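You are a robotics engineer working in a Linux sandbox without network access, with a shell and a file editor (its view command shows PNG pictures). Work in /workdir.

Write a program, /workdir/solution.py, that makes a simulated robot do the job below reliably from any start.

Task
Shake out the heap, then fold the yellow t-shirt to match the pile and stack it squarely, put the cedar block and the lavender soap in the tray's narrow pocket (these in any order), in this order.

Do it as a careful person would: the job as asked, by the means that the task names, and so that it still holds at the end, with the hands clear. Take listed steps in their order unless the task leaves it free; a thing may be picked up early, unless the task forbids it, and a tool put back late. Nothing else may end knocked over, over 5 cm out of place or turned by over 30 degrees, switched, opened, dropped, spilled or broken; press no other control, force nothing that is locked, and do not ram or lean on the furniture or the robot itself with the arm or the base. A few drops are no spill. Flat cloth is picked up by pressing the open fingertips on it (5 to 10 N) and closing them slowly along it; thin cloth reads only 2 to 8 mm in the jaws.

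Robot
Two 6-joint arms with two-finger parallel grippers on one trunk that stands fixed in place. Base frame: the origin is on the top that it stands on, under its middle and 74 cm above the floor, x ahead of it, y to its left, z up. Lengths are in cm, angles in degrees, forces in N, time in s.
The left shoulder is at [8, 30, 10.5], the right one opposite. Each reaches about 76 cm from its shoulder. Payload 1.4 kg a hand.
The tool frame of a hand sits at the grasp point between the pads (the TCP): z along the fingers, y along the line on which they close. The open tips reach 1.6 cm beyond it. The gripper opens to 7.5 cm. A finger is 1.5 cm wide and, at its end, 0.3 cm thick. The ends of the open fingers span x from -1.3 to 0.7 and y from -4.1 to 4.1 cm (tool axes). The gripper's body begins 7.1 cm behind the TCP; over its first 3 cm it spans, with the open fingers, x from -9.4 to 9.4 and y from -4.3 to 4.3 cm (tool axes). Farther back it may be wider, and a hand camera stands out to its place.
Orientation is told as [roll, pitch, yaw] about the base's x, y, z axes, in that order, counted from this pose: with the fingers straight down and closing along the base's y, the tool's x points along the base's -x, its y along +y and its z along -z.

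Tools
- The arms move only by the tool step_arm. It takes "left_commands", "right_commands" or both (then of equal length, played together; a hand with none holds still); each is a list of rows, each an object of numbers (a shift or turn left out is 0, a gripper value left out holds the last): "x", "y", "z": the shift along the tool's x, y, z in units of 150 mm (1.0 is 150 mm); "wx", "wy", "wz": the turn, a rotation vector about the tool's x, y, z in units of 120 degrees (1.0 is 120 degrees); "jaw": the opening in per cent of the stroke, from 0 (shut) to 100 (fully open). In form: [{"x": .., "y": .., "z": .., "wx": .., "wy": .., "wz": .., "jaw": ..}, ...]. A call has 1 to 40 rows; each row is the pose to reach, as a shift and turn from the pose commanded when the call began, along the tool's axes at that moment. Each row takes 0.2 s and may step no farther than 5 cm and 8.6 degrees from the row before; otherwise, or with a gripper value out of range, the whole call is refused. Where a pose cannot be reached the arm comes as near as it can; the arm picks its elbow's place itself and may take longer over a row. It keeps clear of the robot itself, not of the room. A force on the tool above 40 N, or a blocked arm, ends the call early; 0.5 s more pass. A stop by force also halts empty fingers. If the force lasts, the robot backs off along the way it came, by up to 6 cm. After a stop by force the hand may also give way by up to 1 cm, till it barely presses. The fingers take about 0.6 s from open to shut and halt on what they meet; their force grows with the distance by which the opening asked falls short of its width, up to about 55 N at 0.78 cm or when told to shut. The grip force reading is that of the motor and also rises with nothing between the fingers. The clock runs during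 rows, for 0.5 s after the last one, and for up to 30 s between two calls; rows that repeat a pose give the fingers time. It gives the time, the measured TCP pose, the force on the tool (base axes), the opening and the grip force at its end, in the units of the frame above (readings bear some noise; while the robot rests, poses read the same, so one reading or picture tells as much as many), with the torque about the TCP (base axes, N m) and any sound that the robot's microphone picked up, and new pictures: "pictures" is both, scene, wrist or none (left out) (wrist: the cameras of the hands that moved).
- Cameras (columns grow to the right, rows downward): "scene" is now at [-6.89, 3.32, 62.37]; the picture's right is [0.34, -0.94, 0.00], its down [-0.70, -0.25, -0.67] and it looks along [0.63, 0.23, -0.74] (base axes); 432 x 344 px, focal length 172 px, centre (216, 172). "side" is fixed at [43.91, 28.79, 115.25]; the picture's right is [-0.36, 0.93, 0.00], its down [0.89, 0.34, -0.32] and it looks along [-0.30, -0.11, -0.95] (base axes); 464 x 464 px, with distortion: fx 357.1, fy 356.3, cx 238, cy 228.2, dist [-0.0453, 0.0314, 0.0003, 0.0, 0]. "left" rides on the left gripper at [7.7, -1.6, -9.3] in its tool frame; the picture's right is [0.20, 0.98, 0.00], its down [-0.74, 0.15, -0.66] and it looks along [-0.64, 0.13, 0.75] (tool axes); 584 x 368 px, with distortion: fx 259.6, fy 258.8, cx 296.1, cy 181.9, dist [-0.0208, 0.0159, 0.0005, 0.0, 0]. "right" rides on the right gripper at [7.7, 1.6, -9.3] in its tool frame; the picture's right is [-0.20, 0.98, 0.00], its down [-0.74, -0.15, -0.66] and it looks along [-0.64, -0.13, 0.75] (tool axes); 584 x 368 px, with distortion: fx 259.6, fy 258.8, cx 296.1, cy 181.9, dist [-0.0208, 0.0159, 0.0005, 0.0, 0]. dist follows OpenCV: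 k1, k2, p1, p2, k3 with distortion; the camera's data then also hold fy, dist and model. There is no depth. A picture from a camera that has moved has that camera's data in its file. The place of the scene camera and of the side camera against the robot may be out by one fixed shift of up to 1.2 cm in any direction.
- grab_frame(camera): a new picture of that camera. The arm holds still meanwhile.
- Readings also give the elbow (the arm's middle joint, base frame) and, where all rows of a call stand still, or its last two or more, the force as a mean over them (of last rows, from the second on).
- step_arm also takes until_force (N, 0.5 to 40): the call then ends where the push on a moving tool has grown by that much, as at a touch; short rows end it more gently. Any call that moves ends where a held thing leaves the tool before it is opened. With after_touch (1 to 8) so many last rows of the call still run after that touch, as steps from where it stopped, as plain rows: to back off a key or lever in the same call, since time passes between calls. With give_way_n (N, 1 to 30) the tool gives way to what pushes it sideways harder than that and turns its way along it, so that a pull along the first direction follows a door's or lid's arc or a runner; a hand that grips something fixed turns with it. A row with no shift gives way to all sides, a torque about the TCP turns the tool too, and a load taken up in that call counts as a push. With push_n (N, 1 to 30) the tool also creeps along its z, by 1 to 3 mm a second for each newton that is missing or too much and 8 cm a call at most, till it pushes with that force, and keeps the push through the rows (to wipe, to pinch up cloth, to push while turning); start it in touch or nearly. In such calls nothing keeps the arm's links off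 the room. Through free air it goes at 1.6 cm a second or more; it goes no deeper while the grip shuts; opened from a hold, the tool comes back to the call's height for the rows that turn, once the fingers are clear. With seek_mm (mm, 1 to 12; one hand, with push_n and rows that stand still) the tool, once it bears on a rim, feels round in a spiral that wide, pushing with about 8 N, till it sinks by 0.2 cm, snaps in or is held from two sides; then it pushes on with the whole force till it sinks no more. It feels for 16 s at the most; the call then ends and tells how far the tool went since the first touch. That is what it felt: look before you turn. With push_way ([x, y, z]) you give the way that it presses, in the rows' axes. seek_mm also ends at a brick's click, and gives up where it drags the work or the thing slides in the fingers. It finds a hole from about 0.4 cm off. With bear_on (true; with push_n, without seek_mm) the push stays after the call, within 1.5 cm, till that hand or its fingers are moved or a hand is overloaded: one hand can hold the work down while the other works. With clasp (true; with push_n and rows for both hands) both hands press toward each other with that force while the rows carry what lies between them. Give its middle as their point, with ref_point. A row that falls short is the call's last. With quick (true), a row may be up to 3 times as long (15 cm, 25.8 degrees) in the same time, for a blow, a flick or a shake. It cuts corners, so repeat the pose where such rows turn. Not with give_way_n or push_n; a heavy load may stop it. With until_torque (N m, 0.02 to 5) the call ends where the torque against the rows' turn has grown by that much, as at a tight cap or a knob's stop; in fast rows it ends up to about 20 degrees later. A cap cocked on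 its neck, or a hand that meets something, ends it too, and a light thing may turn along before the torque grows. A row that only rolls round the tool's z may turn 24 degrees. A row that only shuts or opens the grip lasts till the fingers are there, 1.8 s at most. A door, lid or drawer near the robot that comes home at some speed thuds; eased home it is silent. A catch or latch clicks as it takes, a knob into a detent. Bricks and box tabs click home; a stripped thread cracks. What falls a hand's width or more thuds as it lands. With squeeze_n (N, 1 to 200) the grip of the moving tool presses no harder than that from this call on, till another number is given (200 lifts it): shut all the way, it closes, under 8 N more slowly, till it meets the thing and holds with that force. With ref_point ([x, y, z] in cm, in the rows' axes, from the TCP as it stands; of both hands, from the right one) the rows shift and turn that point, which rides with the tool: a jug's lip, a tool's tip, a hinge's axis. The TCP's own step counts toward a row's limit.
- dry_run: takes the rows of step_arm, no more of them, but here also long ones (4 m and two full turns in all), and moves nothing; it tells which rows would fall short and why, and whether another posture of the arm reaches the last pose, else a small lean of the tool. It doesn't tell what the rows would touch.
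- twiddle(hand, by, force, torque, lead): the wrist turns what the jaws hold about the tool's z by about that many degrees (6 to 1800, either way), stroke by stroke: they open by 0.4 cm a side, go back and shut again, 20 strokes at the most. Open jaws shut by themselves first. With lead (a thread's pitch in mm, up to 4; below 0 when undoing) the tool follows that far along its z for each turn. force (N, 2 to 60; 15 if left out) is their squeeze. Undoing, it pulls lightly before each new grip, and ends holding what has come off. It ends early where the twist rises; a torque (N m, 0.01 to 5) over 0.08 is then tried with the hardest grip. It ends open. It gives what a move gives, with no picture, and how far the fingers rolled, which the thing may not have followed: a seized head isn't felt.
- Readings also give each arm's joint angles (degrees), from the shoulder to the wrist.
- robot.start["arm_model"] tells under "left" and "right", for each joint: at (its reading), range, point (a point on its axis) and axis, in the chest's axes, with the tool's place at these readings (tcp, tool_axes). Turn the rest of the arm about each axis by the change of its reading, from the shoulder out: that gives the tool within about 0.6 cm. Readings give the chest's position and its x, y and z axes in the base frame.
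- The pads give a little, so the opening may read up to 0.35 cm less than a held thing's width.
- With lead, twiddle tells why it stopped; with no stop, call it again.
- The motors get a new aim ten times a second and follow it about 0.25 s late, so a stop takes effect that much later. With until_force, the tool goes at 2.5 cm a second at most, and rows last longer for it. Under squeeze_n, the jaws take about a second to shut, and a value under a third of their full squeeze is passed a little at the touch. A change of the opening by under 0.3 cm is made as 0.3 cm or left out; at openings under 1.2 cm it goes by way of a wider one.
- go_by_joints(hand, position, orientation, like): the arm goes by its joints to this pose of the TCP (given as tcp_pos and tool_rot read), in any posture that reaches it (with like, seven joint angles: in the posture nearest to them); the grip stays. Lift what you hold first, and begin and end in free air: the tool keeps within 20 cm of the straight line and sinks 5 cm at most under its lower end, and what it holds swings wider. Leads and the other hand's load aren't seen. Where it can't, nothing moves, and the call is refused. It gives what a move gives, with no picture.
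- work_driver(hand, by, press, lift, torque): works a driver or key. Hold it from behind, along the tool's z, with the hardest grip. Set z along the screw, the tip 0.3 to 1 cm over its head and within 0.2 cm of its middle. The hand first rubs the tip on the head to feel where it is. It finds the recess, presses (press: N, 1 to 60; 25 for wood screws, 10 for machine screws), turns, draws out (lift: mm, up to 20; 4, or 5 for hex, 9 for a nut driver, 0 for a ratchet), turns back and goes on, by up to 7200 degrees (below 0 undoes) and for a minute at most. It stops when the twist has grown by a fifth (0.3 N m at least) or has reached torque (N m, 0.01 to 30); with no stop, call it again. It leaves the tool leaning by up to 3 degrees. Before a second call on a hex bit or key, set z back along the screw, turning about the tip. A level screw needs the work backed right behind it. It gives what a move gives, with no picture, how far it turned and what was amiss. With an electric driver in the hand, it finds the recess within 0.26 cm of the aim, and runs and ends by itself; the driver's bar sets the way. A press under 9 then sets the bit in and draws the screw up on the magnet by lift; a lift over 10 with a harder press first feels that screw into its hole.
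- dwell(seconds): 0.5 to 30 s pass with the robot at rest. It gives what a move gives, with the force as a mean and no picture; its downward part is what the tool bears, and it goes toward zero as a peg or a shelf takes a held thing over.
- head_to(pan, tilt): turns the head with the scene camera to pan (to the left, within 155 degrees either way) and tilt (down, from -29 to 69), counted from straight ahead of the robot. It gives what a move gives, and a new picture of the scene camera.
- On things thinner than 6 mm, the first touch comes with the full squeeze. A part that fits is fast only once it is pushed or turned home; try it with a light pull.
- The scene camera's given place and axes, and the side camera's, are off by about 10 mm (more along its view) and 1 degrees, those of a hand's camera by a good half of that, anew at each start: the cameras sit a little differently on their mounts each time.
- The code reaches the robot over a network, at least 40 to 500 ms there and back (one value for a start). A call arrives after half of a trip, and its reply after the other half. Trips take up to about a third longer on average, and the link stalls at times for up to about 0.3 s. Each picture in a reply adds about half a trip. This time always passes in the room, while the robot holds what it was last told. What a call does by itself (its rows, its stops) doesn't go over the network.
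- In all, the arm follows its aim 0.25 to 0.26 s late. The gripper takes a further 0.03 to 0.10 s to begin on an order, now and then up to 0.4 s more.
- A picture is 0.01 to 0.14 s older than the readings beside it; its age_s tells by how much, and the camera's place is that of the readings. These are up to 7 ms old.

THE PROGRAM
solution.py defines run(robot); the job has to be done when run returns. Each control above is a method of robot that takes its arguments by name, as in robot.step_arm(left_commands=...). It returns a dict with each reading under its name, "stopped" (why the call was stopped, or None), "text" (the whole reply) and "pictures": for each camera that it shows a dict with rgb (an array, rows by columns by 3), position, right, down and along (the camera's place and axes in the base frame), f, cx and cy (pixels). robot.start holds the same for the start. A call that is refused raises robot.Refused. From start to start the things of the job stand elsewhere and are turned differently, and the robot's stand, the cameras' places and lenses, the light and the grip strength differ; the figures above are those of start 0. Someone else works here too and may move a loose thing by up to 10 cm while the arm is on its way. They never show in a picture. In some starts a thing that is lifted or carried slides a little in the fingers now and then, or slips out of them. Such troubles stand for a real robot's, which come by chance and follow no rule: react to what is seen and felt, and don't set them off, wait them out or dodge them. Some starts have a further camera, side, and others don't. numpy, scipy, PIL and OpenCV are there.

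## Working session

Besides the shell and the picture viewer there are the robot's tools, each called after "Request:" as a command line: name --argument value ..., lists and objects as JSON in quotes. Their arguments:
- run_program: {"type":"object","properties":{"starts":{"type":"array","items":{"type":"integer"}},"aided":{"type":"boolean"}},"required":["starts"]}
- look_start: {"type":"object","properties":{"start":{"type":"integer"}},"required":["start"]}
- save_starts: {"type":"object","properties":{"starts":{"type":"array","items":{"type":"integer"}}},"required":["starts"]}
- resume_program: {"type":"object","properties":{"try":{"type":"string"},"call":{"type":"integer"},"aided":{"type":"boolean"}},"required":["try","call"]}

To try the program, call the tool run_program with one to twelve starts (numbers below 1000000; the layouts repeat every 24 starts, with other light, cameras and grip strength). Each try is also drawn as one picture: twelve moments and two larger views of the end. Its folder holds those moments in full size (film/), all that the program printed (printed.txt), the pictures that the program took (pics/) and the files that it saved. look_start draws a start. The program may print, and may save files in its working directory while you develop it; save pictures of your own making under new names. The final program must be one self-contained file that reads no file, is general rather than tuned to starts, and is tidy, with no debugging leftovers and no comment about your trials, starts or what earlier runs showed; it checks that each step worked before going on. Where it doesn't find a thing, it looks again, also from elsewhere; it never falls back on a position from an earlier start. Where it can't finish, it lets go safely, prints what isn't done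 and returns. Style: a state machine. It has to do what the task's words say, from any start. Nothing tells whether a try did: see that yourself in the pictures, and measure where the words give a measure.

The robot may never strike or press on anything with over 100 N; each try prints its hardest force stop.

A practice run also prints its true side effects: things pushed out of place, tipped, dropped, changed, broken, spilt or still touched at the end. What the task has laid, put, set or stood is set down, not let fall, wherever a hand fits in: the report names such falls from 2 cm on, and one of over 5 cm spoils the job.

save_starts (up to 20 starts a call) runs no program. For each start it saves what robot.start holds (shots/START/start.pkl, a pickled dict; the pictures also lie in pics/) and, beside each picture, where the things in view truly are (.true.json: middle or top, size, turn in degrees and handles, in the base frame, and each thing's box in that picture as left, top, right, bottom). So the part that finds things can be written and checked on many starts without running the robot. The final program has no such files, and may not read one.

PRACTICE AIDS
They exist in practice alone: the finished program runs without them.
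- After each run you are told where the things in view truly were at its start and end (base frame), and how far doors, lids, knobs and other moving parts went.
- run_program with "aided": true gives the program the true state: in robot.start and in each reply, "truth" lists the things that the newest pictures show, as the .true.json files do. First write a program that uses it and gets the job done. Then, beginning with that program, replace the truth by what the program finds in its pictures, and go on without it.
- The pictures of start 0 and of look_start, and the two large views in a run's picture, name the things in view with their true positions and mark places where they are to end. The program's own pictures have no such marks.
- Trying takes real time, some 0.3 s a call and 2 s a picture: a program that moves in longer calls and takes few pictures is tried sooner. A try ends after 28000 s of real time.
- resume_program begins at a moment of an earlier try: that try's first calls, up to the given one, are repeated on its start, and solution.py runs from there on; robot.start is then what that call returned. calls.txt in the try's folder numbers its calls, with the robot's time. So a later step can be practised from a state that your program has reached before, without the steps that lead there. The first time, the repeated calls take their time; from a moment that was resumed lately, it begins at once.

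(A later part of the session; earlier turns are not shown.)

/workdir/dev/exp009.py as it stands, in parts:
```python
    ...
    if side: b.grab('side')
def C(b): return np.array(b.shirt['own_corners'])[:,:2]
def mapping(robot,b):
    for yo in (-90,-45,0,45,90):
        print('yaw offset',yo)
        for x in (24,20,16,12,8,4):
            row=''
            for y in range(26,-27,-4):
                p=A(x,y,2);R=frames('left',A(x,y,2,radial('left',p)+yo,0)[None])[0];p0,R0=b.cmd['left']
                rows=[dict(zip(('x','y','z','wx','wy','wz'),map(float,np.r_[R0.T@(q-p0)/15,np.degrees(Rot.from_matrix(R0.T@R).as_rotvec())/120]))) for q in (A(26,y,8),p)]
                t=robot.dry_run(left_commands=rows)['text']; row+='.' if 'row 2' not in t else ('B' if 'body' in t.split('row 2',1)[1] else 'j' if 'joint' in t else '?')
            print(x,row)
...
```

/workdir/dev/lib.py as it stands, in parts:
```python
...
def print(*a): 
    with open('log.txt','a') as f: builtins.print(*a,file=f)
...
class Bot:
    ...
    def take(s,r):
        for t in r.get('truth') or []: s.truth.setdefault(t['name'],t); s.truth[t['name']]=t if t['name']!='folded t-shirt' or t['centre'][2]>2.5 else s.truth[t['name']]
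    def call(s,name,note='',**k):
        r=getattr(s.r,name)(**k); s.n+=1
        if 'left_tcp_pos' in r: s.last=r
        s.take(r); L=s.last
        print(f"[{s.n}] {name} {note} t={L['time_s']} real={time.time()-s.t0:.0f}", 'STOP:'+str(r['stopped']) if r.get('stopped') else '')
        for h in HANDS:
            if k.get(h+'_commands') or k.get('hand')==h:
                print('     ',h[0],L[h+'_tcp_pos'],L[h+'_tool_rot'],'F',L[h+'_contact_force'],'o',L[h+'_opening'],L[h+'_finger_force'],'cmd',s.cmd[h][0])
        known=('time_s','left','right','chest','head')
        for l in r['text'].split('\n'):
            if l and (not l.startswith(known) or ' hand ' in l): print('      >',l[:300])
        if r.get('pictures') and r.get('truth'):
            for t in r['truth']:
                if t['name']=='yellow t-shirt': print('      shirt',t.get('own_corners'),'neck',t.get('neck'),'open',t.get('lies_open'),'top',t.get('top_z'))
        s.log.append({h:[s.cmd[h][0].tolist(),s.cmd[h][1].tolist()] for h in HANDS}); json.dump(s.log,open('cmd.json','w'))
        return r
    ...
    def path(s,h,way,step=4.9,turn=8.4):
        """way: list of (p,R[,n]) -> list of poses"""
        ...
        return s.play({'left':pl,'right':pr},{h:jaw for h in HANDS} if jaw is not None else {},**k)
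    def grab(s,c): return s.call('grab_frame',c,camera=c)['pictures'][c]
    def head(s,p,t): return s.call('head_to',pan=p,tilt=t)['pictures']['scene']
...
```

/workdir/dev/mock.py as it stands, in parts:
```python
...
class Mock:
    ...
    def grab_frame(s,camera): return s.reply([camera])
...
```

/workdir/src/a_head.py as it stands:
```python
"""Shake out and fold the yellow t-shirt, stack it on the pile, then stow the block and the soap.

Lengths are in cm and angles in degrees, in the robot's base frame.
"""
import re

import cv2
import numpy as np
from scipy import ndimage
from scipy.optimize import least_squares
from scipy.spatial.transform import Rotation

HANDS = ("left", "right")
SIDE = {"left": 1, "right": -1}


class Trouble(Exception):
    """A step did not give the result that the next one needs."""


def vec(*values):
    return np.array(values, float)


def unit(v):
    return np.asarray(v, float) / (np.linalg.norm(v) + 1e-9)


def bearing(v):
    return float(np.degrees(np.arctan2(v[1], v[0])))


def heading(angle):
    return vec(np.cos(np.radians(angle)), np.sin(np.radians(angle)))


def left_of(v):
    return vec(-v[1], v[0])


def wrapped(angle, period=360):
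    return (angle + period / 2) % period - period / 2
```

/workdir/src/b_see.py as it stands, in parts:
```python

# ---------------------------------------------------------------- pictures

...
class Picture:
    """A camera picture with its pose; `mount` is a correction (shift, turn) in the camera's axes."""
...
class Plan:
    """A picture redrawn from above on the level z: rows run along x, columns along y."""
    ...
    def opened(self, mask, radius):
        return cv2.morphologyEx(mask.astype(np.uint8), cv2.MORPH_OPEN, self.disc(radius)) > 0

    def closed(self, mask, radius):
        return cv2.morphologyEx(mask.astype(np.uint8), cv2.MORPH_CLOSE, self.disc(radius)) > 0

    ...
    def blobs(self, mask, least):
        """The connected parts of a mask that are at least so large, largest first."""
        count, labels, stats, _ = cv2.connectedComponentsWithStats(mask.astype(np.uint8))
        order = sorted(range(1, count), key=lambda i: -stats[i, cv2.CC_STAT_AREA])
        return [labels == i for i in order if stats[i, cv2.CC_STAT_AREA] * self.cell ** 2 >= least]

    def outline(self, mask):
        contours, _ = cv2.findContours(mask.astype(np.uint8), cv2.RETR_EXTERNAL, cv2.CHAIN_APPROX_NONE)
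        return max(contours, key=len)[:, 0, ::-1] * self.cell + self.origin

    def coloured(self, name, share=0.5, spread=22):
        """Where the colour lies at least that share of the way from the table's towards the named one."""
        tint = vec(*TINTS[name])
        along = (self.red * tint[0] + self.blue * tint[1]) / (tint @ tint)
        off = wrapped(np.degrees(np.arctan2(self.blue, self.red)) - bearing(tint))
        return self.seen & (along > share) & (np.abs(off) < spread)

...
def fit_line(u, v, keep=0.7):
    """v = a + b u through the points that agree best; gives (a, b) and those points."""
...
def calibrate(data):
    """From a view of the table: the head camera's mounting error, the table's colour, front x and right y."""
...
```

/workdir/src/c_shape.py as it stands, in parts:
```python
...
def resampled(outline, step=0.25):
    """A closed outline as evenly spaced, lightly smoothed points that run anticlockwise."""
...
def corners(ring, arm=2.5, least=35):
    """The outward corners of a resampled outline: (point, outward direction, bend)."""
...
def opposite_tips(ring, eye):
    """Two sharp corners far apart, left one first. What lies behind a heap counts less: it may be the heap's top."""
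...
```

View /workdir/out/a.png

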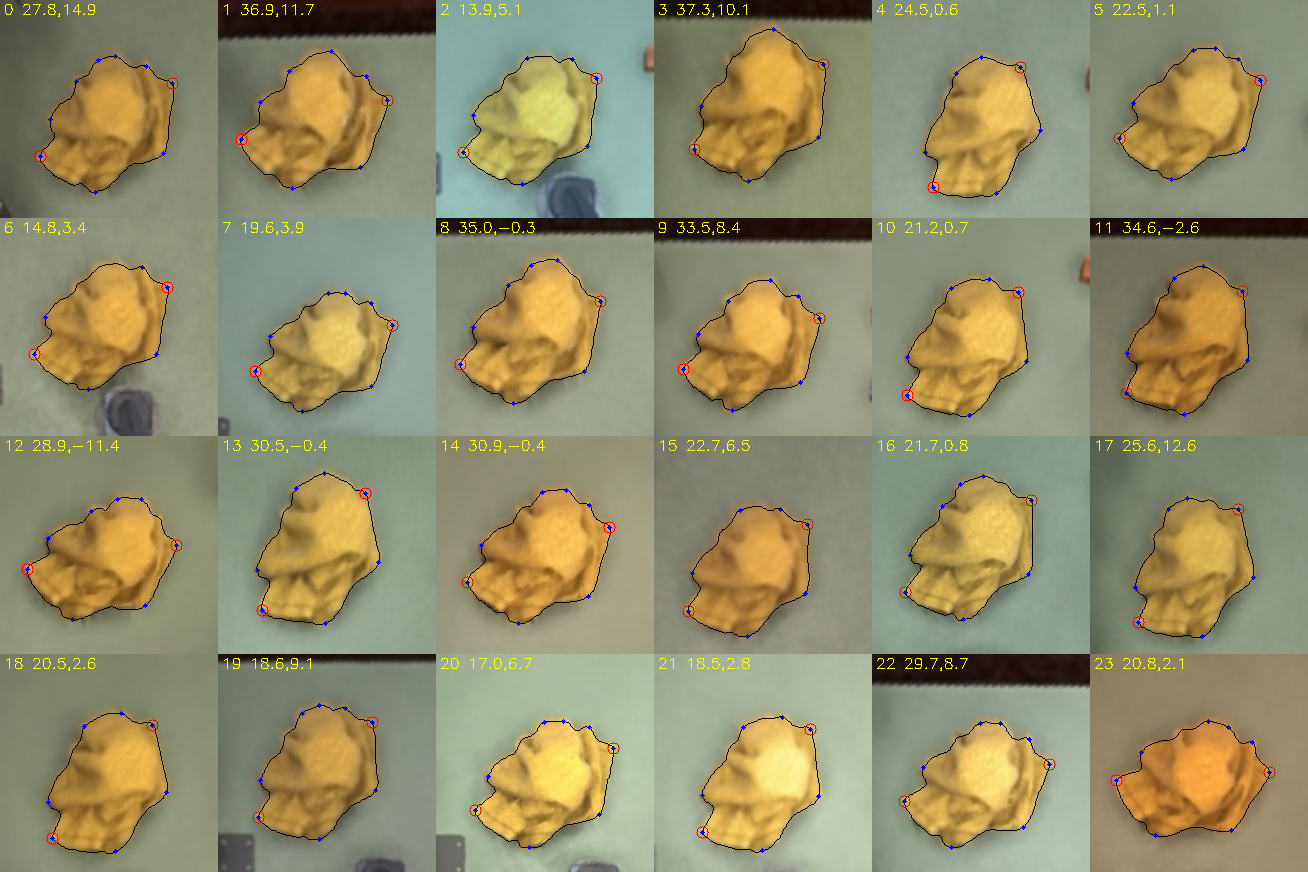

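```bash
cd /workdir; sed -i 's/from scipy.spatial.transform import Rotation/from scipy.spatial.transform import Rotation, Slerp/' src/a_head.py
cat > src/d_move.py <<'E'


# ---------------------------------------------------------------- arms
# A pose is (x, y, z, yaw, pitch, roll). With pitch the fingers point ahead along the yaw's heading and
# both tips stay level; with roll they point to the left of it, along the line on which they close.

DOWN = np.diag([-1.0, 1, -1])
SHOULDER = {hand: vec(6, 30 * SIDE[hand], 10.5) for hand in HANDS}
UPPER_ARM, FOREARM, WRIST, HAND, CRANK = 26.4, 25.22, 7.4, 16.63, 4.4
JOINT_RANGE = vec(-148, -88, 10, -74, 2, -118), vec(173, 118, 161, 101.7, 178, 118)
TIPS = 1.6                                              # how far the fingertips reach beyond the TCP


def pose(place, z, yaw=0.0, pitch=0.0, roll=0.0):
    return vec(place[0], place[1], z, yaw, pitch, roll)


def joint_margin(hand, place, axes):
    """By how many degrees the arm's joints stay inside their range; negative where it cannot reach."""
    x, z = axes[..., 0], axes[..., 2]
    wrist = place - CRANK * x - HAND * z - SHOULDER[hand]
    swing = np.arctan2(wrist[..., 1], wrist[..., 0])
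    cos, sin = np.cos(swing), np.sin(swing)
    dip = wrapped(np.arctan2(z[..., 0] * cos + z[..., 1] * sin, z[..., 2]) - np.pi / 2, 2 * np.pi) + np.pi / 2
    out, up = np.hypot(wrist[..., 0], wrist[..., 1]) - 2 - WRIST * np.sin(dip), wrist[..., 2] - WRIST * np.cos(dip)
    elbow = np.arccos(np.clip((out ** 2 + up ** 2 - UPPER_ARM ** 2 - FOREARM ** 2) / (2 * UPPER_ARM * FOREARM), -1, 1))
    lift = np.arctan2(out, up) - np.arctan2(FOREARM * np.sin(elbow), UPPER_ARM + FOREARM * np.cos(elbow))
    aside = np.pi / 2 + np.arcsin(np.clip(z[..., 1] * cos - z[..., 0] * sin, -1, 1))
    unrolled = np.stack([cos * np.cos(dip), sin * np.cos(dip), -np.sin(dip)], -1)
    roll = np.arctan2((x * np.cross(z, unrolled)).sum(-1), (x * unrolled).sum(-1))
    joints = np.degrees(np.stack([-SIDE[hand] * swing, lift, elbow, dip - lift - elbow, aside, roll], -1))
    return np.minimum(joints - JOINT_RANGE[0], JOINT_RANGE[1] - joints).min(-1)


def plain_axes(poses):
    return Rotation.from_euler("ZYX", np.asarray(poses)[..., 3:] * (1, -1, 1), degrees=True).as_matrix() @ DOWN


def tool_axes(hand, poses):
    """The tool's axes for each pose, leaning away from the shoulder as far as reaching it takes."""
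    away = poses[:, :2] - SHOULDER[hand][:2]
    pivot = np.c_[away[:, 1], -away[:, 0], np.zeros(len(poses))] / np.linalg.norm(away, axis=1)[:, None]
    upright, leans = plain_axes(poses), np.radians(np.arange(0, 110, 3.0))
    trials = Rotation.from_rotvec((pivot[:, None] * leans[:, None]).reshape(-1, 3)).as_matrix()
    spare = joint_margin(hand, poses[:, None, :3], trials.reshape(len(poses), -1, 3, 3) @ upright[:, None]) - 3
    first = np.where((spare >= 0).any(1), (spare >= 0).argmax(1), spare.argmax(1))
    rows, before = np.arange(len(poses)), np.maximum(first - 1, 0)
    back = np.clip(spare[rows, first] / (spare[rows, first] - spare[rows, before] + 1e-9), 0, 1)
    lean = leans[first] - back * (leans[first] - leans[before])
    return Rotation.from_rotvec(pivot * lean[:, None]).as_matrix() @ upright


def row_between(start, end):
    shift = start[1].T @ (end[0] - start[0]) / 15
    turn = np.degrees(Rotation.from_matrix(start[1].T @ end[1]).as_rotvec()) / 120
    return dict(zip(("x", "y", "z", "wx", "wy", "wz"), map(float, np.r_[shift, turn])))


class Arms:
    """Keeps track of what each hand was last told, since all rows count from that."""

    def __init__(self, robot):
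        self.robot, self.reading = robot, robot.start
        self.aim = {hand: self.measured(hand) for hand in HANDS}
        self.pose = {hand: np.r_[self.aim[hand][0], self.reading[hand + "_tool_rot"][2], 0, 0] for hand in HANDS}
        self.unsure = set(HANDS)

    def measured(self, hand):
        axes = Rotation.from_euler("xyz", self.reading[hand + "_tool_rot"], degrees=True).as_matrix() @ DOWN
        return np.array(self.reading[hand + "_tcp_pos"], float), axes

    def opening(self, hand):
        return self.reading[hand + "_opening"]

    def call(self, name, **arguments):
        self.reading = getattr(self.robot, name)(**arguments)
        return self.reading

    def step(self, rows, **options):
        """Plays one call of (place, axes, jaw) rows for each hand."""
        commands = {hand + "_commands": [dict(row_between(self.aim[hand], row), **row[2]) for row in rows[hand]]
                    for hand in rows}
        reply = self.call("step_arm", **commands, **options)
        for hand in rows:
            (place, axes), last = self.measured(hand), rows[hand][-1]
            short = re.search(hand + r" hand out of reach[^:]*: row ([\d, ]+)", reply["text"])
            missed = short and str(len(rows[hand])) in re.findall(r"\d+", short.group(1))
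            self.aim[hand] = last[:2]
            if reply["stopped"] or missed or np.linalg.norm(place[:2] - last[0][:2]) > 1.5:
                if not reply["stopped"] and 0 < place[2] - last[0][2] < 2:
                    place[2] = last[0][2]
                self.aim[hand], self.pose[hand] = (place, axes), np.r_[place, self.pose[hand][3:]]
                self.unsure.add(hand)
        return reply

    def settle(self, hand):
        """In free air: sets the hand's aim outright, after a call has left it in doubt."""
        axes = tool_axes(hand, self.pose[hand][None])[0]
        angles = Rotation.from_matrix(axes @ DOWN).as_euler("xyz", degrees=True)
        reply = self.call("go_by_joints", hand=hand, position=self.pose[hand][:3].tolist(), orientation=angles.tolist())
        self.aim[hand] = self.measured(hand) if reply["stopped"] else (self.pose[hand][:3].copy(), axes)
        self.unsure.discard(hand)

    def can_reach(self, ways):
        """Whether the hands can pass through these poses without meeting the robot."""
        commands = {hand + "_commands": [row_between(self.aim[hand], row) for row in
                                         zip(np.array(way)[:, :3], tool_axes(hand, np.array(way)))]
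                    for hand, way in ways.items()}
        return "fall short" not in self.robot.dry_run(**commands)["text"]


class Motion:
    """A way for one or both hands, built leg by leg and then played."""

    def __init__(self, arms, hands):
        self.arms, self.grip, self.quick = arms, {hand: {} for hand in hands}, False
        self.pose = {hand: arms.pose[hand] for hand in hands}
        self.last = {hand: arms.aim[hand] for hand in hands}
        self.rows = {hand: [] for hand in hands}

    def jaw(self, cm, hands=HANDS):
        self.grip.update({hand: {"jaw": float(np.clip(cm / 0.075, 0, 100))} for hand in self.grip if hand in hands})
        return self

    def to(self, poses, speed=24):
        """On to these poses, at so many cm a second at the most."""
        step, turn = speed / 5, np.radians(8.3 if speed < 25 else min(speed / 2.5, 24))
        self.quick |= speed >= 25
        places, turns, effort = {}, {}, 1e-6
        for hand in self.rows:
            way = np.linspace(self.pose[hand], poses.get(hand, self.pose[hand]), 25)
            places[hand] = np.vstack([self.last[hand][0], way[1:, :3]])
            turns[hand] = Rotation.from_matrix(np.concatenate([[self.last[hand][1]], tool_axes(hand, way[1:])]))
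            effort = np.maximum(effort, np.linalg.norm(np.diff(places[hand], axis=0), axis=1) / step)
            effort = np.maximum(effort, (turns[hand][:-1].inv() * turns[hand][1:]).magnitude() / turn)
            self.pose[hand] = way[-1]
        run = np.r_[0, np.cumsum(effort)]
        marks = np.linspace(0, run[-1], int(np.ceil(run[-1])) + 1)[1:]
        for hand in self.rows:
            stops = np.stack([np.interp(marks, run, places[hand][:, i]) for i in range(3)], -1)
            self.rows[hand] += [(*row, self.grip[hand]) for row in zip(stops, Slerp(run, turns[hand])(marks).as_matrix())]
            self.last[hand] = self.rows[hand][-1][:2]
        return self

    def by(self, x=0.0, y=0.0, z=0.0, speed=24):
        return self.to({hand: self.pose[hand] + (x, y, z, 0, 0, 0) for hand in self.rows}, speed)

    def wait(self, rows):
        """Rows that all but stand still, so that each takes its usual time whatever the fingers do."""
        for hand, (place, axes) in self.last.items():
            self.rows[hand] += [(place + (0, 0, 0.06 * (i % 2)), axes, self.grip[hand]) for i in range(rows - 1, -1, -1)]
        return self

    def play(self, pictures=None, **options):
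        count = len(next(iter(self.rows.values())))
        if self.quick:
            options["quick"] = True
        self.arms.pose.update(self.pose)
        for first in range(0, count, 40):
            if pictures and first + 40 >= count:
                options["pictures"] = pictures
            reply = self.arms.step({hand: rows[first:first + 40] for hand, rows in self.rows.items()}, **options)
            if reply["stopped"]:
                break
        return reply
E
cat > src/e_job.py <<'E'


# ---------------------------------------------------------------- the job

WATCH = (0, 56)                                         # head pan and tilt for the work area
ASIDE = {hand: pose((22, 42 * SIDE[hand]), 16) for hand in HANDS}
PRESS = 0.7                                             # a TCP aim this low presses the tips on the table
V = {}


def closing_yaw(direction, near):
    """The yaw closest to `near` at which the fingers close along this direction."""
    return near + wrapped(bearing(direction) + 90 - near, 180)


def side_line(points, normal, span):
    """The straight edge that bounds these points towards `normal`, within a span to the left of it: (normal, offset)."""
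    along, out = points @ left_of(normal), points @ normal
    stations = [s for s in np.arange(*span, 0.5) if (np.abs(along - s) < 0.25).any()]
    if len(stations) < 6:
        raise Trouble("an edge of the shirt is not in view")
    (a, b), _ = fit_line(np.array(stations), np.array([out[np.abs(along - s) < 0.25].max() for s in stations]))
    return unit(normal - b * left_of(normal)), a / np.hypot(1, b)


class Job:
    def __init__(self, robot):
        self.robot, self.arms = robot, Arms(robot)
        self.size = vec(22.9, 18.9)
        self.body = 31.3

    # ---- looking and moving

    def move(self, *hands):
        return Motion(self.arms, hands or HANDS)

    def view(self, z=0.5, reply=None):
        reply = reply or self.arms.reading
        if "scene" not in reply["pictures"]:
            reply = self.arms.call("grab_frame", camera="scene")
        self.picture = Picture(reply["pictures"]["scene"], self.mount)
        return Plan(self.picture, (-4, self.front + 1.5), (self.right, 42), z, self.tint)

    def shirt(self, z=0.5):
        plan = self.view(z)
        parts = plan.blobs(plan.opened(plan.coloured("shirt"), 0.3), 40)
        if not parts:
            raise Trouble("the shirt is not in view")
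        return plan, ndimage.binary_fill_holes(parts[0])

    def aside(self, motion):
        motion.to({hand: ASIDE[hand] for hand in motion.rows}, 50).wait(1).play("scene")
        for hand in self.arms.unsure & set(motion.rows):
            self.arms.pose[hand] = ASIDE[hand]
            self.arms.settle(hand)

    def grip_pose(self, hand, place, direction, near, turns=(0, 20, -20, 40, -40, 60, -60)):
        for turn in turns:
            yaw = closing_yaw(direction, near) + turn
            for pitch in (0, 10, 20, 30, 40) if place[0] > 20 else (0, -15, -30, 10, 20):
                grip = pose(place, PRESS, yaw, pitch)
                low = np.array([grip, grip + (0, 0, 2.5, 0, 0, 0)])
                if joint_margin(hand, low[:, :3], plain_axes(low)).min() > 3 and (
                        place[0] > 24 or self.arms.can_reach({hand: [grip + (6, 0, 8, 0, 0, 0), grip]})):
                    return grip
        raise Trouble("no way to reach a part of the shirt")

    def pinch(self, grips, gap=4.0, height=8.0, first=None):
        up = lambda dz: {hand: grip + (0, 0, dz, 0, 0, 0) for hand, grip in grips.items()}
        motion = self.move(*grips).jaw(gap)
        if first:
            motion.to(first, 50)
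        motion.to(up(height), 50).wait(1).to(up(2.8)).play()
        self.move(*grips).to(up(1.3)).to(grips).wait(2).jaw(0).wait(6).play(V.get("pics"))
        if min(self.arms.opening(hand) for hand in grips) < 0.08:
            raise Trouble("the fingers caught no cloth")

    def let_go(self, *hands, gap=3.0):
        self.aside(self.move(*hands).jaw(gap).wait(4).by(z=3, speed=12).by(z=7))

    def carry(self, motion, pictures=None):
        reply = motion.play(pictures)
        if reply["stopped"] or min(self.arms.opening(hand) for hand in motion.rows) < 0.05:
            raise Trouble("the shirt slipped from the fingers")

    def shake(self, motion):
        for _ in range(2):
            motion.by(z=-11, speed=60).wait(1).by(z=11, speed=60).wait(1)
        return motion

    def turn_over(self, ends, rise=0.8, speed=16, land=2.6):
        """Carries the held points in an arc to these poses."""
        starts = {hand: self.arms.pose[hand] for hand in ends}
        motion = self.move(*ends).jaw(0)
        for angle in np.linspace(0, np.pi, 7)[1:]:
            poses = {}
            for hand, end in ends.items():
                poses[hand] = starts[hand] + (end - starts[hand]) * (1 - np.cos(angle)) / 2
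                radius = np.linalg.norm((end - starts[hand])[:2]) / 2
                poses[hand][2] = 2.2 + (end[2] - 2.2) * angle / np.pi + rise * radius * np.sin(angle)
            motion.to(poses, speed)
        self.carry(motion.wait(1), V.get("fold_pics"))

    # ---- states

    def survey(self):
        self.move().by(z=4).to(ASIDE, 50).play()
        for hand in HANDS:
            self.arms.settle(hand)
        reply = self.arms.call("head_to", pan=WATCH[0], tilt=WATCH[1])
        self.mount, self.tint, self.front, self.right = calibrate(reply["pictures"]["scene"])
        return "clear_area"

    def find(self, name):
        plan = self.view(1.2)
        lit = plan.light > np.median(plan.light) - 0.8
        mask = plan.coloured(name, 0.5, 14) & lit & (plan.x < self.front - 0.5) & (plan.y > self.right + 0.5) & (plan.y < 28)
        for part in plan.blobs(plan.closed(mask, 1.2), 6):
            middle, size, angle = cv2.minAreaRect(plan.points(part).astype(np.float32))
            if 2.3 < min(size) and max(size) < 8:
                return vec(*middle), heading(angle if size[0] > size[1] else angle + 90)
        raise Trouble("the %s is not in view" % name)

    def clear_area(self):
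        for name, x in (("soap", 21), ("block", 31)):
            place, along = self.find(name)
            if place[1] < -29:
                continue
            grip = pose(place, 1.9, closing_yaw(left_of(along), 20))
            spot = pose((x if name == "soap" else min(self.front - 6, 38), max(self.right + 4.5, -34)), 2.0, 0)
            lift = vec(0, 0, 7, 0, 0, 0)
            self.move("right").jaw(7.5).to({"right": grip + lift}, 50).wait(1).to({"right": grip}).wait(1).jaw(0).wait(5).play(squeeze_n=20)
            self.move("right").by(z=6).to({"right": spot + lift}).wait(1).to({"right": spot}, 15).wait(2).play()
            self.let_go("right", gap=6)
        self.move("right").wait(1).play("scene", squeeze_n=200)
        return "shake_out"

    def shake_out(self):
        plan, mask = self.shirt()
        tips = opposite_tips(resampled(plan.outline(mask)), self.picture.position)
        across = unit(tips[0][0] - tips[1][0])
        grips = {}
        for hand, (tip, outward, _) in zip(HANDS, tips):
            outward = unit(outward + SIDE[hand] * across)
            grips[hand] = self.grip_pose(hand, tip - 1.4 * outward, outward, 20 * -SIDE[hand])
        self.pinch(grips, height=11)
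        both = lambda x, z, span: {hand: pose((x, 4 + SIDE[hand] * span / 2), z, -SIDE[hand] * V.get("y1", 30)) for hand in HANDS}
        hem = min(self.front - 5, 39)
        self.carry(self.shake(self.move().jaw(0).by(z=10).to(both(self.front + 2, 36, 43), 35)))
        self.carry(self.move().to(both(self.front, 31, 43)).to(both(max(hem - 17, 20), 20, 41))
                   .to({"left": pose((20, 21), 3.5, -10), "right": pose((max(hem - 25, 13), -13), 3.5, 20)}))
        self.let_go("left", gap=4)
        return "spread"

    def spread(self):
        plan, mask = self.shirt()
        ring = resampled(plan.outline(mask))
        corner, outward, _ = max(corners(ring), key=lambda c: c[0] @ heading(-40))
        if V.get("hem") == "across":
            grip = self.grip_pose("left", corner - 2.0 * outward, left_of(outward), -50)
        elif V.get("hem") == "x":
            grip = self.grip_pose("left", corner - 1.7 * outward, heading(bearing(outward) + 45), -70)
        else:
            grip = self.grip_pose("left", corner - 1.7 * outward, heading(bearing(outward) - 45), -20)
        self.pinch({"left": grip}, first={"left": pose((34, 20), 14, grip[3] / 2)})
        yaw, lead, span = V.get("y2", 80), 6.5, V.get("span", 34.5)
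        both = lambda x, z, ahead, above, yaw: {"left": pose((x, span - 12), z, -yaw), "right": pose((x - ahead, -12), z + above, yaw)}
        out = self.front + 4
        self.carry(self.shake(self.move().jaw(0).by(z=10).to(both(out, 30, 0, lead, yaw), 35)))
        near = 16 if yaw > 45 else 13
        self.carry(self.move().to(both(out, 9, 0, lead, yaw)).to(both(out - 8, 6, lead - 1, 2, yaw))
                   .to(both(near + 5, 4, lead, 0, yaw)).to(both(near, 2.6, lead, 0, yaw)).wait(1), "scene")
        return "fold_near"

    def fold_near(self):
        plan, mask = self.shirt()
        normal, edge = side_line(plan.points(mask), vec(-1, 0), (-15, -1))
        line = edge - (self.body - self.size[1]) / 2
        ends = {}
        for hand in HANDS:
            start = self.arms.pose[hand]
            beyond = start[:2] @ normal - line
            ends[hand] = pose(start[:2] - (2 * beyond - V.get("bend", 0.5)) * normal, 2.7, start[3])
            self.tilted(ends[hand], normal)
        self.turn_over(ends)
        self.let_go()
        return "draw_in"

    def tilted(self, end, back):
        lean = V.get("tilt", 20)
        end[4], end[5] = lean * (heading(end[3]) @ back), lean * (heading(end[3] + 90) @ back)

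    def draw_in(self):
        plan, mask = self.shirt()
        points = plan.points(mask)
        normal, edge = side_line(points, vec(-1, 0), (-18, 12))
        along = -left_of(normal)
        band = points[np.abs(points @ normal - edge + 2) < 0.6] @ along
        goal = float(np.clip(self.front - 36, 11, 16))
        grips, ends = {}, {}
        for hand, end in zip(HANDS, (band.max(), band.min())):
            if V.get("draw") == "side":
                inset, back = 1.2, 5
                place = (edge - inset) * normal + (end - SIDE[hand] * back) * along
                grips[hand] = pose(place, PRESS, closing_yaw(normal, -90 * SIDE[hand]))
            else:
                inset, back = 2.0, 1.3
                place = (edge - inset) * normal + (end - SIDE[hand] * back) * along
                grips[hand] = pose(place, PRESS, closing_yaw(along, 0))
        span = np.linalg.norm((grips["left"] - grips["right"])[:2])
        for hand in HANDS:
            yaw = -90 * SIDE[hand] if V.get("draw") == "side" else 0
            ends[hand] = pose((max(goal + inset, 14.5 if yaw else 0), -1 + SIDE[hand] * span / 2), 2.4, yaw)
        self.pinch(grips)
        self.carry(self.move().jaw(0).by(z=2.2).to(ends, 15).wait(1))
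        self.let_go()
        return "fold_far"

    def fold_far(self):
        plan, mask = self.shirt()
        points, ring = plan.points(mask), resampled(plan.outline(mask))
        normal, edge = side_line(points, vec(-1, 0), (-16, 14))
        out, along = -normal, -left_of(normal)
        line = self.size[1] - edge
        hem = ring[(ring @ (out + along)).argmax()]
        cuff = ring[(ring @ (out - 0.4 * along)).argmax()]
        grips, ends = {}, {}
        for hand, tip in zip(HANDS, (hem, cuff)):
            if V.get("far", "x") == "x":
                place = tip - V.get("deep", 0.7) * out - SIDE[hand] * 1.3 * along
                yaw = closing_yaw(out, -90 * SIDE[hand])
            else:
                place = tip - 1.2 * out - SIDE[hand] * 1.0 * along
                yaw = closing_yaw(along, 0)
            place = place - max(0, place[0] - self.front + 2.2) * out
            grips[hand] = pose(place, PRESS, yaw)
            ends[hand] = pose(place - (2 * (place @ out - line) - V.get("bend", 0.5)) * out, 3.0, yaw)
            self.tilted(ends[hand], out)
        self.pinch(grips)
        self.turn_over(ends)
        self.let_go()
        return "fold_half"

    def fold_half(self):
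        plan, mask = self.shirt(1.0)
        points = plan.points(mask)
        near, near_edge = side_line(points, vec(-1, 0), (-16, 14))
        far, far_edge = side_line(points, vec(1, 0), (-14, 16))
        out = unit(far - near)
        along = left_of(out)
        collar, hem = np.quantile(points @ along, (0.002, 0.998))
        sign = 1 if V.get("half", "hem") == "hem" else -1
        end = hem if sign > 0 else collar
        tip = points[np.abs(points @ along - end) < 5] @ out
        sides = np.quantile(tip, (0.005, 0.995))
        line = collar + self.size[0] - 0.7
        grips, ends = {}, {}
        order = ("right", "left") if sign > 0 else ("left", "right")
        for hand, across, yaw in zip(order, (sides[0] + 2, sides[1] - 2), (0, -40 * sign)):
            reach = sign * (sign * points[np.abs(points @ out - across) < 0.6] @ along).max()
            place = across * out + (reach - sign * 1.4) * along
            grips[hand] = pose(place, PRESS, bearing(out) + yaw)
            shift = 2 * (place @ along - line) - sign * 1.5
            ends[hand] = pose(place - shift * along, 3.8, bearing(out) + yaw)
        self.pinch(grips, gap=4.5, first={order[0]: pose((20, -sign * 12), 13), order[1]: pose((36, sign * 26), 13, -30 * sign)})
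        self.turn_over(ends, rise=V.get("rise", 0.7), speed=22)
        self.aside(self.move().jaw(3).wait(4).by(z=3, speed=12).by(z=6).to(
            {order[0]: pose((18, -sign * 20), 13), order[1]: pose((36, sign * 5), 14, -30 * sign)}, 40))
        return "stack"

    def stack(self):
        plan, mask = self.shirt(1.5)
        points = plan.points(mask)
        sign = 1 if V.get("half", "hem") == "hem" else -1
        middle = points.mean(0)
        span = middle @ left_of(vec(0, sign))
        normal, edge = side_line(points, vec(0, sign), (span - 7, span + 7))
        length = edge - np.quantile(points @ normal, 0.002)
        across = np.quantile(points @ left_of(normal), (0.02, 0.98)).mean()
        gap, pitch = V.get("gap", 5.5), V.get("pitch", 35)
        inset = gap / 2 - 0.9
        grip = pose((edge - inset) * normal + across * left_of(normal), PRESS, closing_yaw(normal, 0), pitch)
        grip[:2] -= TIPS * np.sin(np.radians(pitch)) * heading(grip[3])
        self.pinch({"left": grip}, gap=gap)
        pile, onward, top = V["pile"]
        yaw = bearing(onward) + 90
        at = lambda s, z: {"left": pose(pile + s * onward - TIPS * np.sin(np.radians(pitch)) * heading(yaw), top + z, yaw, pitch)}
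        hang = length - inset
        last = length / 2 - inset
        motion = self.move("left").jaw(0).to({"left": grip + (0, -sign * 3, 9, 0, 0, 0)}, 15).to({"left": pose((30, 8), 23, -10, pitch)})
        motion.to({"left": pose((34, 26), 30, 10, pitch)}).to({"left": pose((29, 45), 31, 50, pitch)})
        self.carry(motion.to(at(last - hang - 1, hang + 4)).wait(2), "both")
        motion = self.move("left")
        for s, z in ((-hang + 1, hang), (-0.62 * hang, 0.72 * hang), (-0.3 * hang, 0.42 * hang), (-2, 4.2), (0, 2.4)):
            motion.to(at(last + s, z), 12)
        self.carry(motion.wait(1), "both")
        self.move("left").jaw(gap).wait(4).by(z=3, speed=12).by(z=7).play("both")
        self.move("left").to({"left": pose((32, 15), 16, -20)}, 50).play("both")
        self.arms.call("head_to", pan=55, tilt=48)
        return None


def run(robot):
    job, state = Job(robot), "survey"
    while state:
        state = getattr(job, state)()
E
cat > dev/wrap.py <<'E'
"""Development harness: logs calls and truth, takes side pictures."""
import glob,os,time,traceback,builtins,numpy as np
def log(*a):
    with open('log.txt','a') as f: builtins.print(*a,file=f)
def number(): return int(os.getcwd().split('start')[-1].split('_')[0])
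class Logged:
    def __init__(s,r,side=True): s.r=r;s.start=r.start;s.Refused=r.Refused;s.n=0;s.t0=time.time();s.side=side;s.truth={};s.take(r.start);s.job=None
    def take(s,r):
        for t in r.get('truth') or []:
            if t['name']!='folded t-shirt' or t['centre'][2]>2.5: s.truth[t['name']]=t
    def __getattr__(s,name):
        def f(**k):
            r=getattr(s.r,name)(**k); s.n+=1; s.take(r)
            import sys; fr=sys._getframe(1); names=[]
            while fr:
                if isinstance(fr.f_locals.get('self'),s.Job) and not fr.f_code.co_name.startswith('<'): names.append(fr.f_code.co_name)
                fr=fr.f_back
            if name=='dry_run':
                log(f'[{s.n}] dry', 'short' if 'fall short' in r['text'] else 'ok'); return r
            line=f"[{s.n}] {name[:4]} {'/'.join(names[::-1])} t={r['time_s']} real={time.time()-s.t0:.0f}"+(' STOP:'+str(r['stopped']) if r.get('stopped') else '')
            for h in('left','right'):
                if k.get(h+'_commands') or k.get('hand')==h:
                    line+=f" | {h[0]} {np.round(r[h+'_tcp_pos'],1).tolist()} {np.round(r[h+'_tool_rot']).astype(int).tolist()} F{np.round(r[h+'_contact_force']).astype(int).tolist()} o{r[h+'_opening']} g{r[h+'_finger_force']:.0f}"
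            log(line.replace(', ',','))
            for l in r['text'].split('\n'):
                if l and (not l.startswith(('time_s','left','right','chest','head')) or ' hand ' in l): log('   >',l[:260])
            if s.side and 'scene' in r['pictures'] and 'side' in s.start['pictures'] and s.n>4:
                r2=s.r.grab_frame(camera='side'); s.n+=1; s.take(r2)
                t=s.truth.get('yellow t-shirt')
                if t: log('   shirt',str([t.get('own_corners'),'neck',t.get('neck'),'open',t.get('lies_open'),'top',t.get('top_z')]).replace(' ',''))
            return r
        return f
def load(robot,**k):
    G={}
    for f in sorted(glob.glob('/workdir/src/[a-z]_*.py')): exec(compile(open(f).read(),f,'exec'),G)
    G['print']=log
    R=Logged(robot,**k); R.Job=G['Job']; return G,R
def safe(f):
    def g(robot):
        try: f(robot)
        except Exception as e: log(traceback.format_exc()); builtins.print('EXC',repr(e)[:200])
    return g
E
cat > solution.py <<'E'
import sys; sys.path.insert(0,'/workdir/dev')
from wrap import *
VAR=[{},{'hem':'x'},{'hem':'across'},{'y2':10,'hem':'x','far':'y'},{'y2':10,'hem':'across','draw':'side'},{'hem':'x','tilt':0,'half':'collar'},
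     {'hem':'x','tilt':35,'draw':'side','gap':4.2},{'y2':10,'far':'y','tilt':35,'half':'collar'},{'hem':'x'},{'hem':'x'},{},{'hem':'across'}]
@safe
def run(robot):
    G,R=load(robot); V=G['V']; V.update(VAR[number()//24%12]); log(V)
    V['pics']='wrist'; V['fold_pics']='both'
    t=R.truth['folded t-shirt']; V['pile']=(np.array(t['centre'][:2]),G['heading'](t['yaw']-90),4.7)
    G['run'](R)
E
echo ok
```

```text
ok
```

```bash
cd /workdir; ls; ls src dev runs | head -100; cat solution.py
```

```text
dev
out
pics
runs
shots
solution.py
src
start0
dev:
__pycache__
cam.py
exp009.py
kin.py
lib.py
mock.py
mot.py
orth.py
ov.py
pics.py
shut.sh
t_cal.py
t_tip.py
wrap.py

runs:
003_start2
004_start0
005_start0
005_start2
005_start4
006_start100
006_start124
006_start28
006_start4
006_start52
006_start76
007_start100
007_start124
007_start28
007_start4
007_start52
007_start76
008_start109
008_start13
008_start133
008_start157
008_start181
008_start37
008_start61
008_start85
009_start109
009_start13
009_start133
009_start157
009_start181
009_start205
009_start229
009_start253
009_start277
009_start37
009_start61
009_start85
010_start13
010_start37
010_start61
010_start85
011_start109
011_start133
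011_start157
011_start181
012_start13
012_start37
012_start61
012_start85

src:
a_head.py
b_see.py
c_shape.py
d_move.py
e_job.py
import sys; sys.path.insert(0,'/workdir/dev')
from wrap import *
VAR=[{},{'hem':'x'},{'hem':'across'},{'y2':10,'hem':'x','far':'y'},{'y2':10,'hem':'across','draw':'side'},{'hem':'x','tilt':0,'half':'collar'},
     {'hem':'x','tilt':35,'draw':'side','gap':4.2},{'y2':10,'far':'y','tilt':35,'half':'collar'},{'hem':'x'},{'hem':'x'},{},{'hem':'across'}]
@safe
def run(robot):
    G,R=load(robot); V=G['V']; V.update(VAR[number()//24%12]); log(V)
    V['pics']='wrist'; V['fold_pics']='both'
    t=R.truth['folded t-shirt']; V['pile']=(np.array(t['centre'][:2]),G['heading'](t['yaw']-90),4.7)
    G['run'](R)
```

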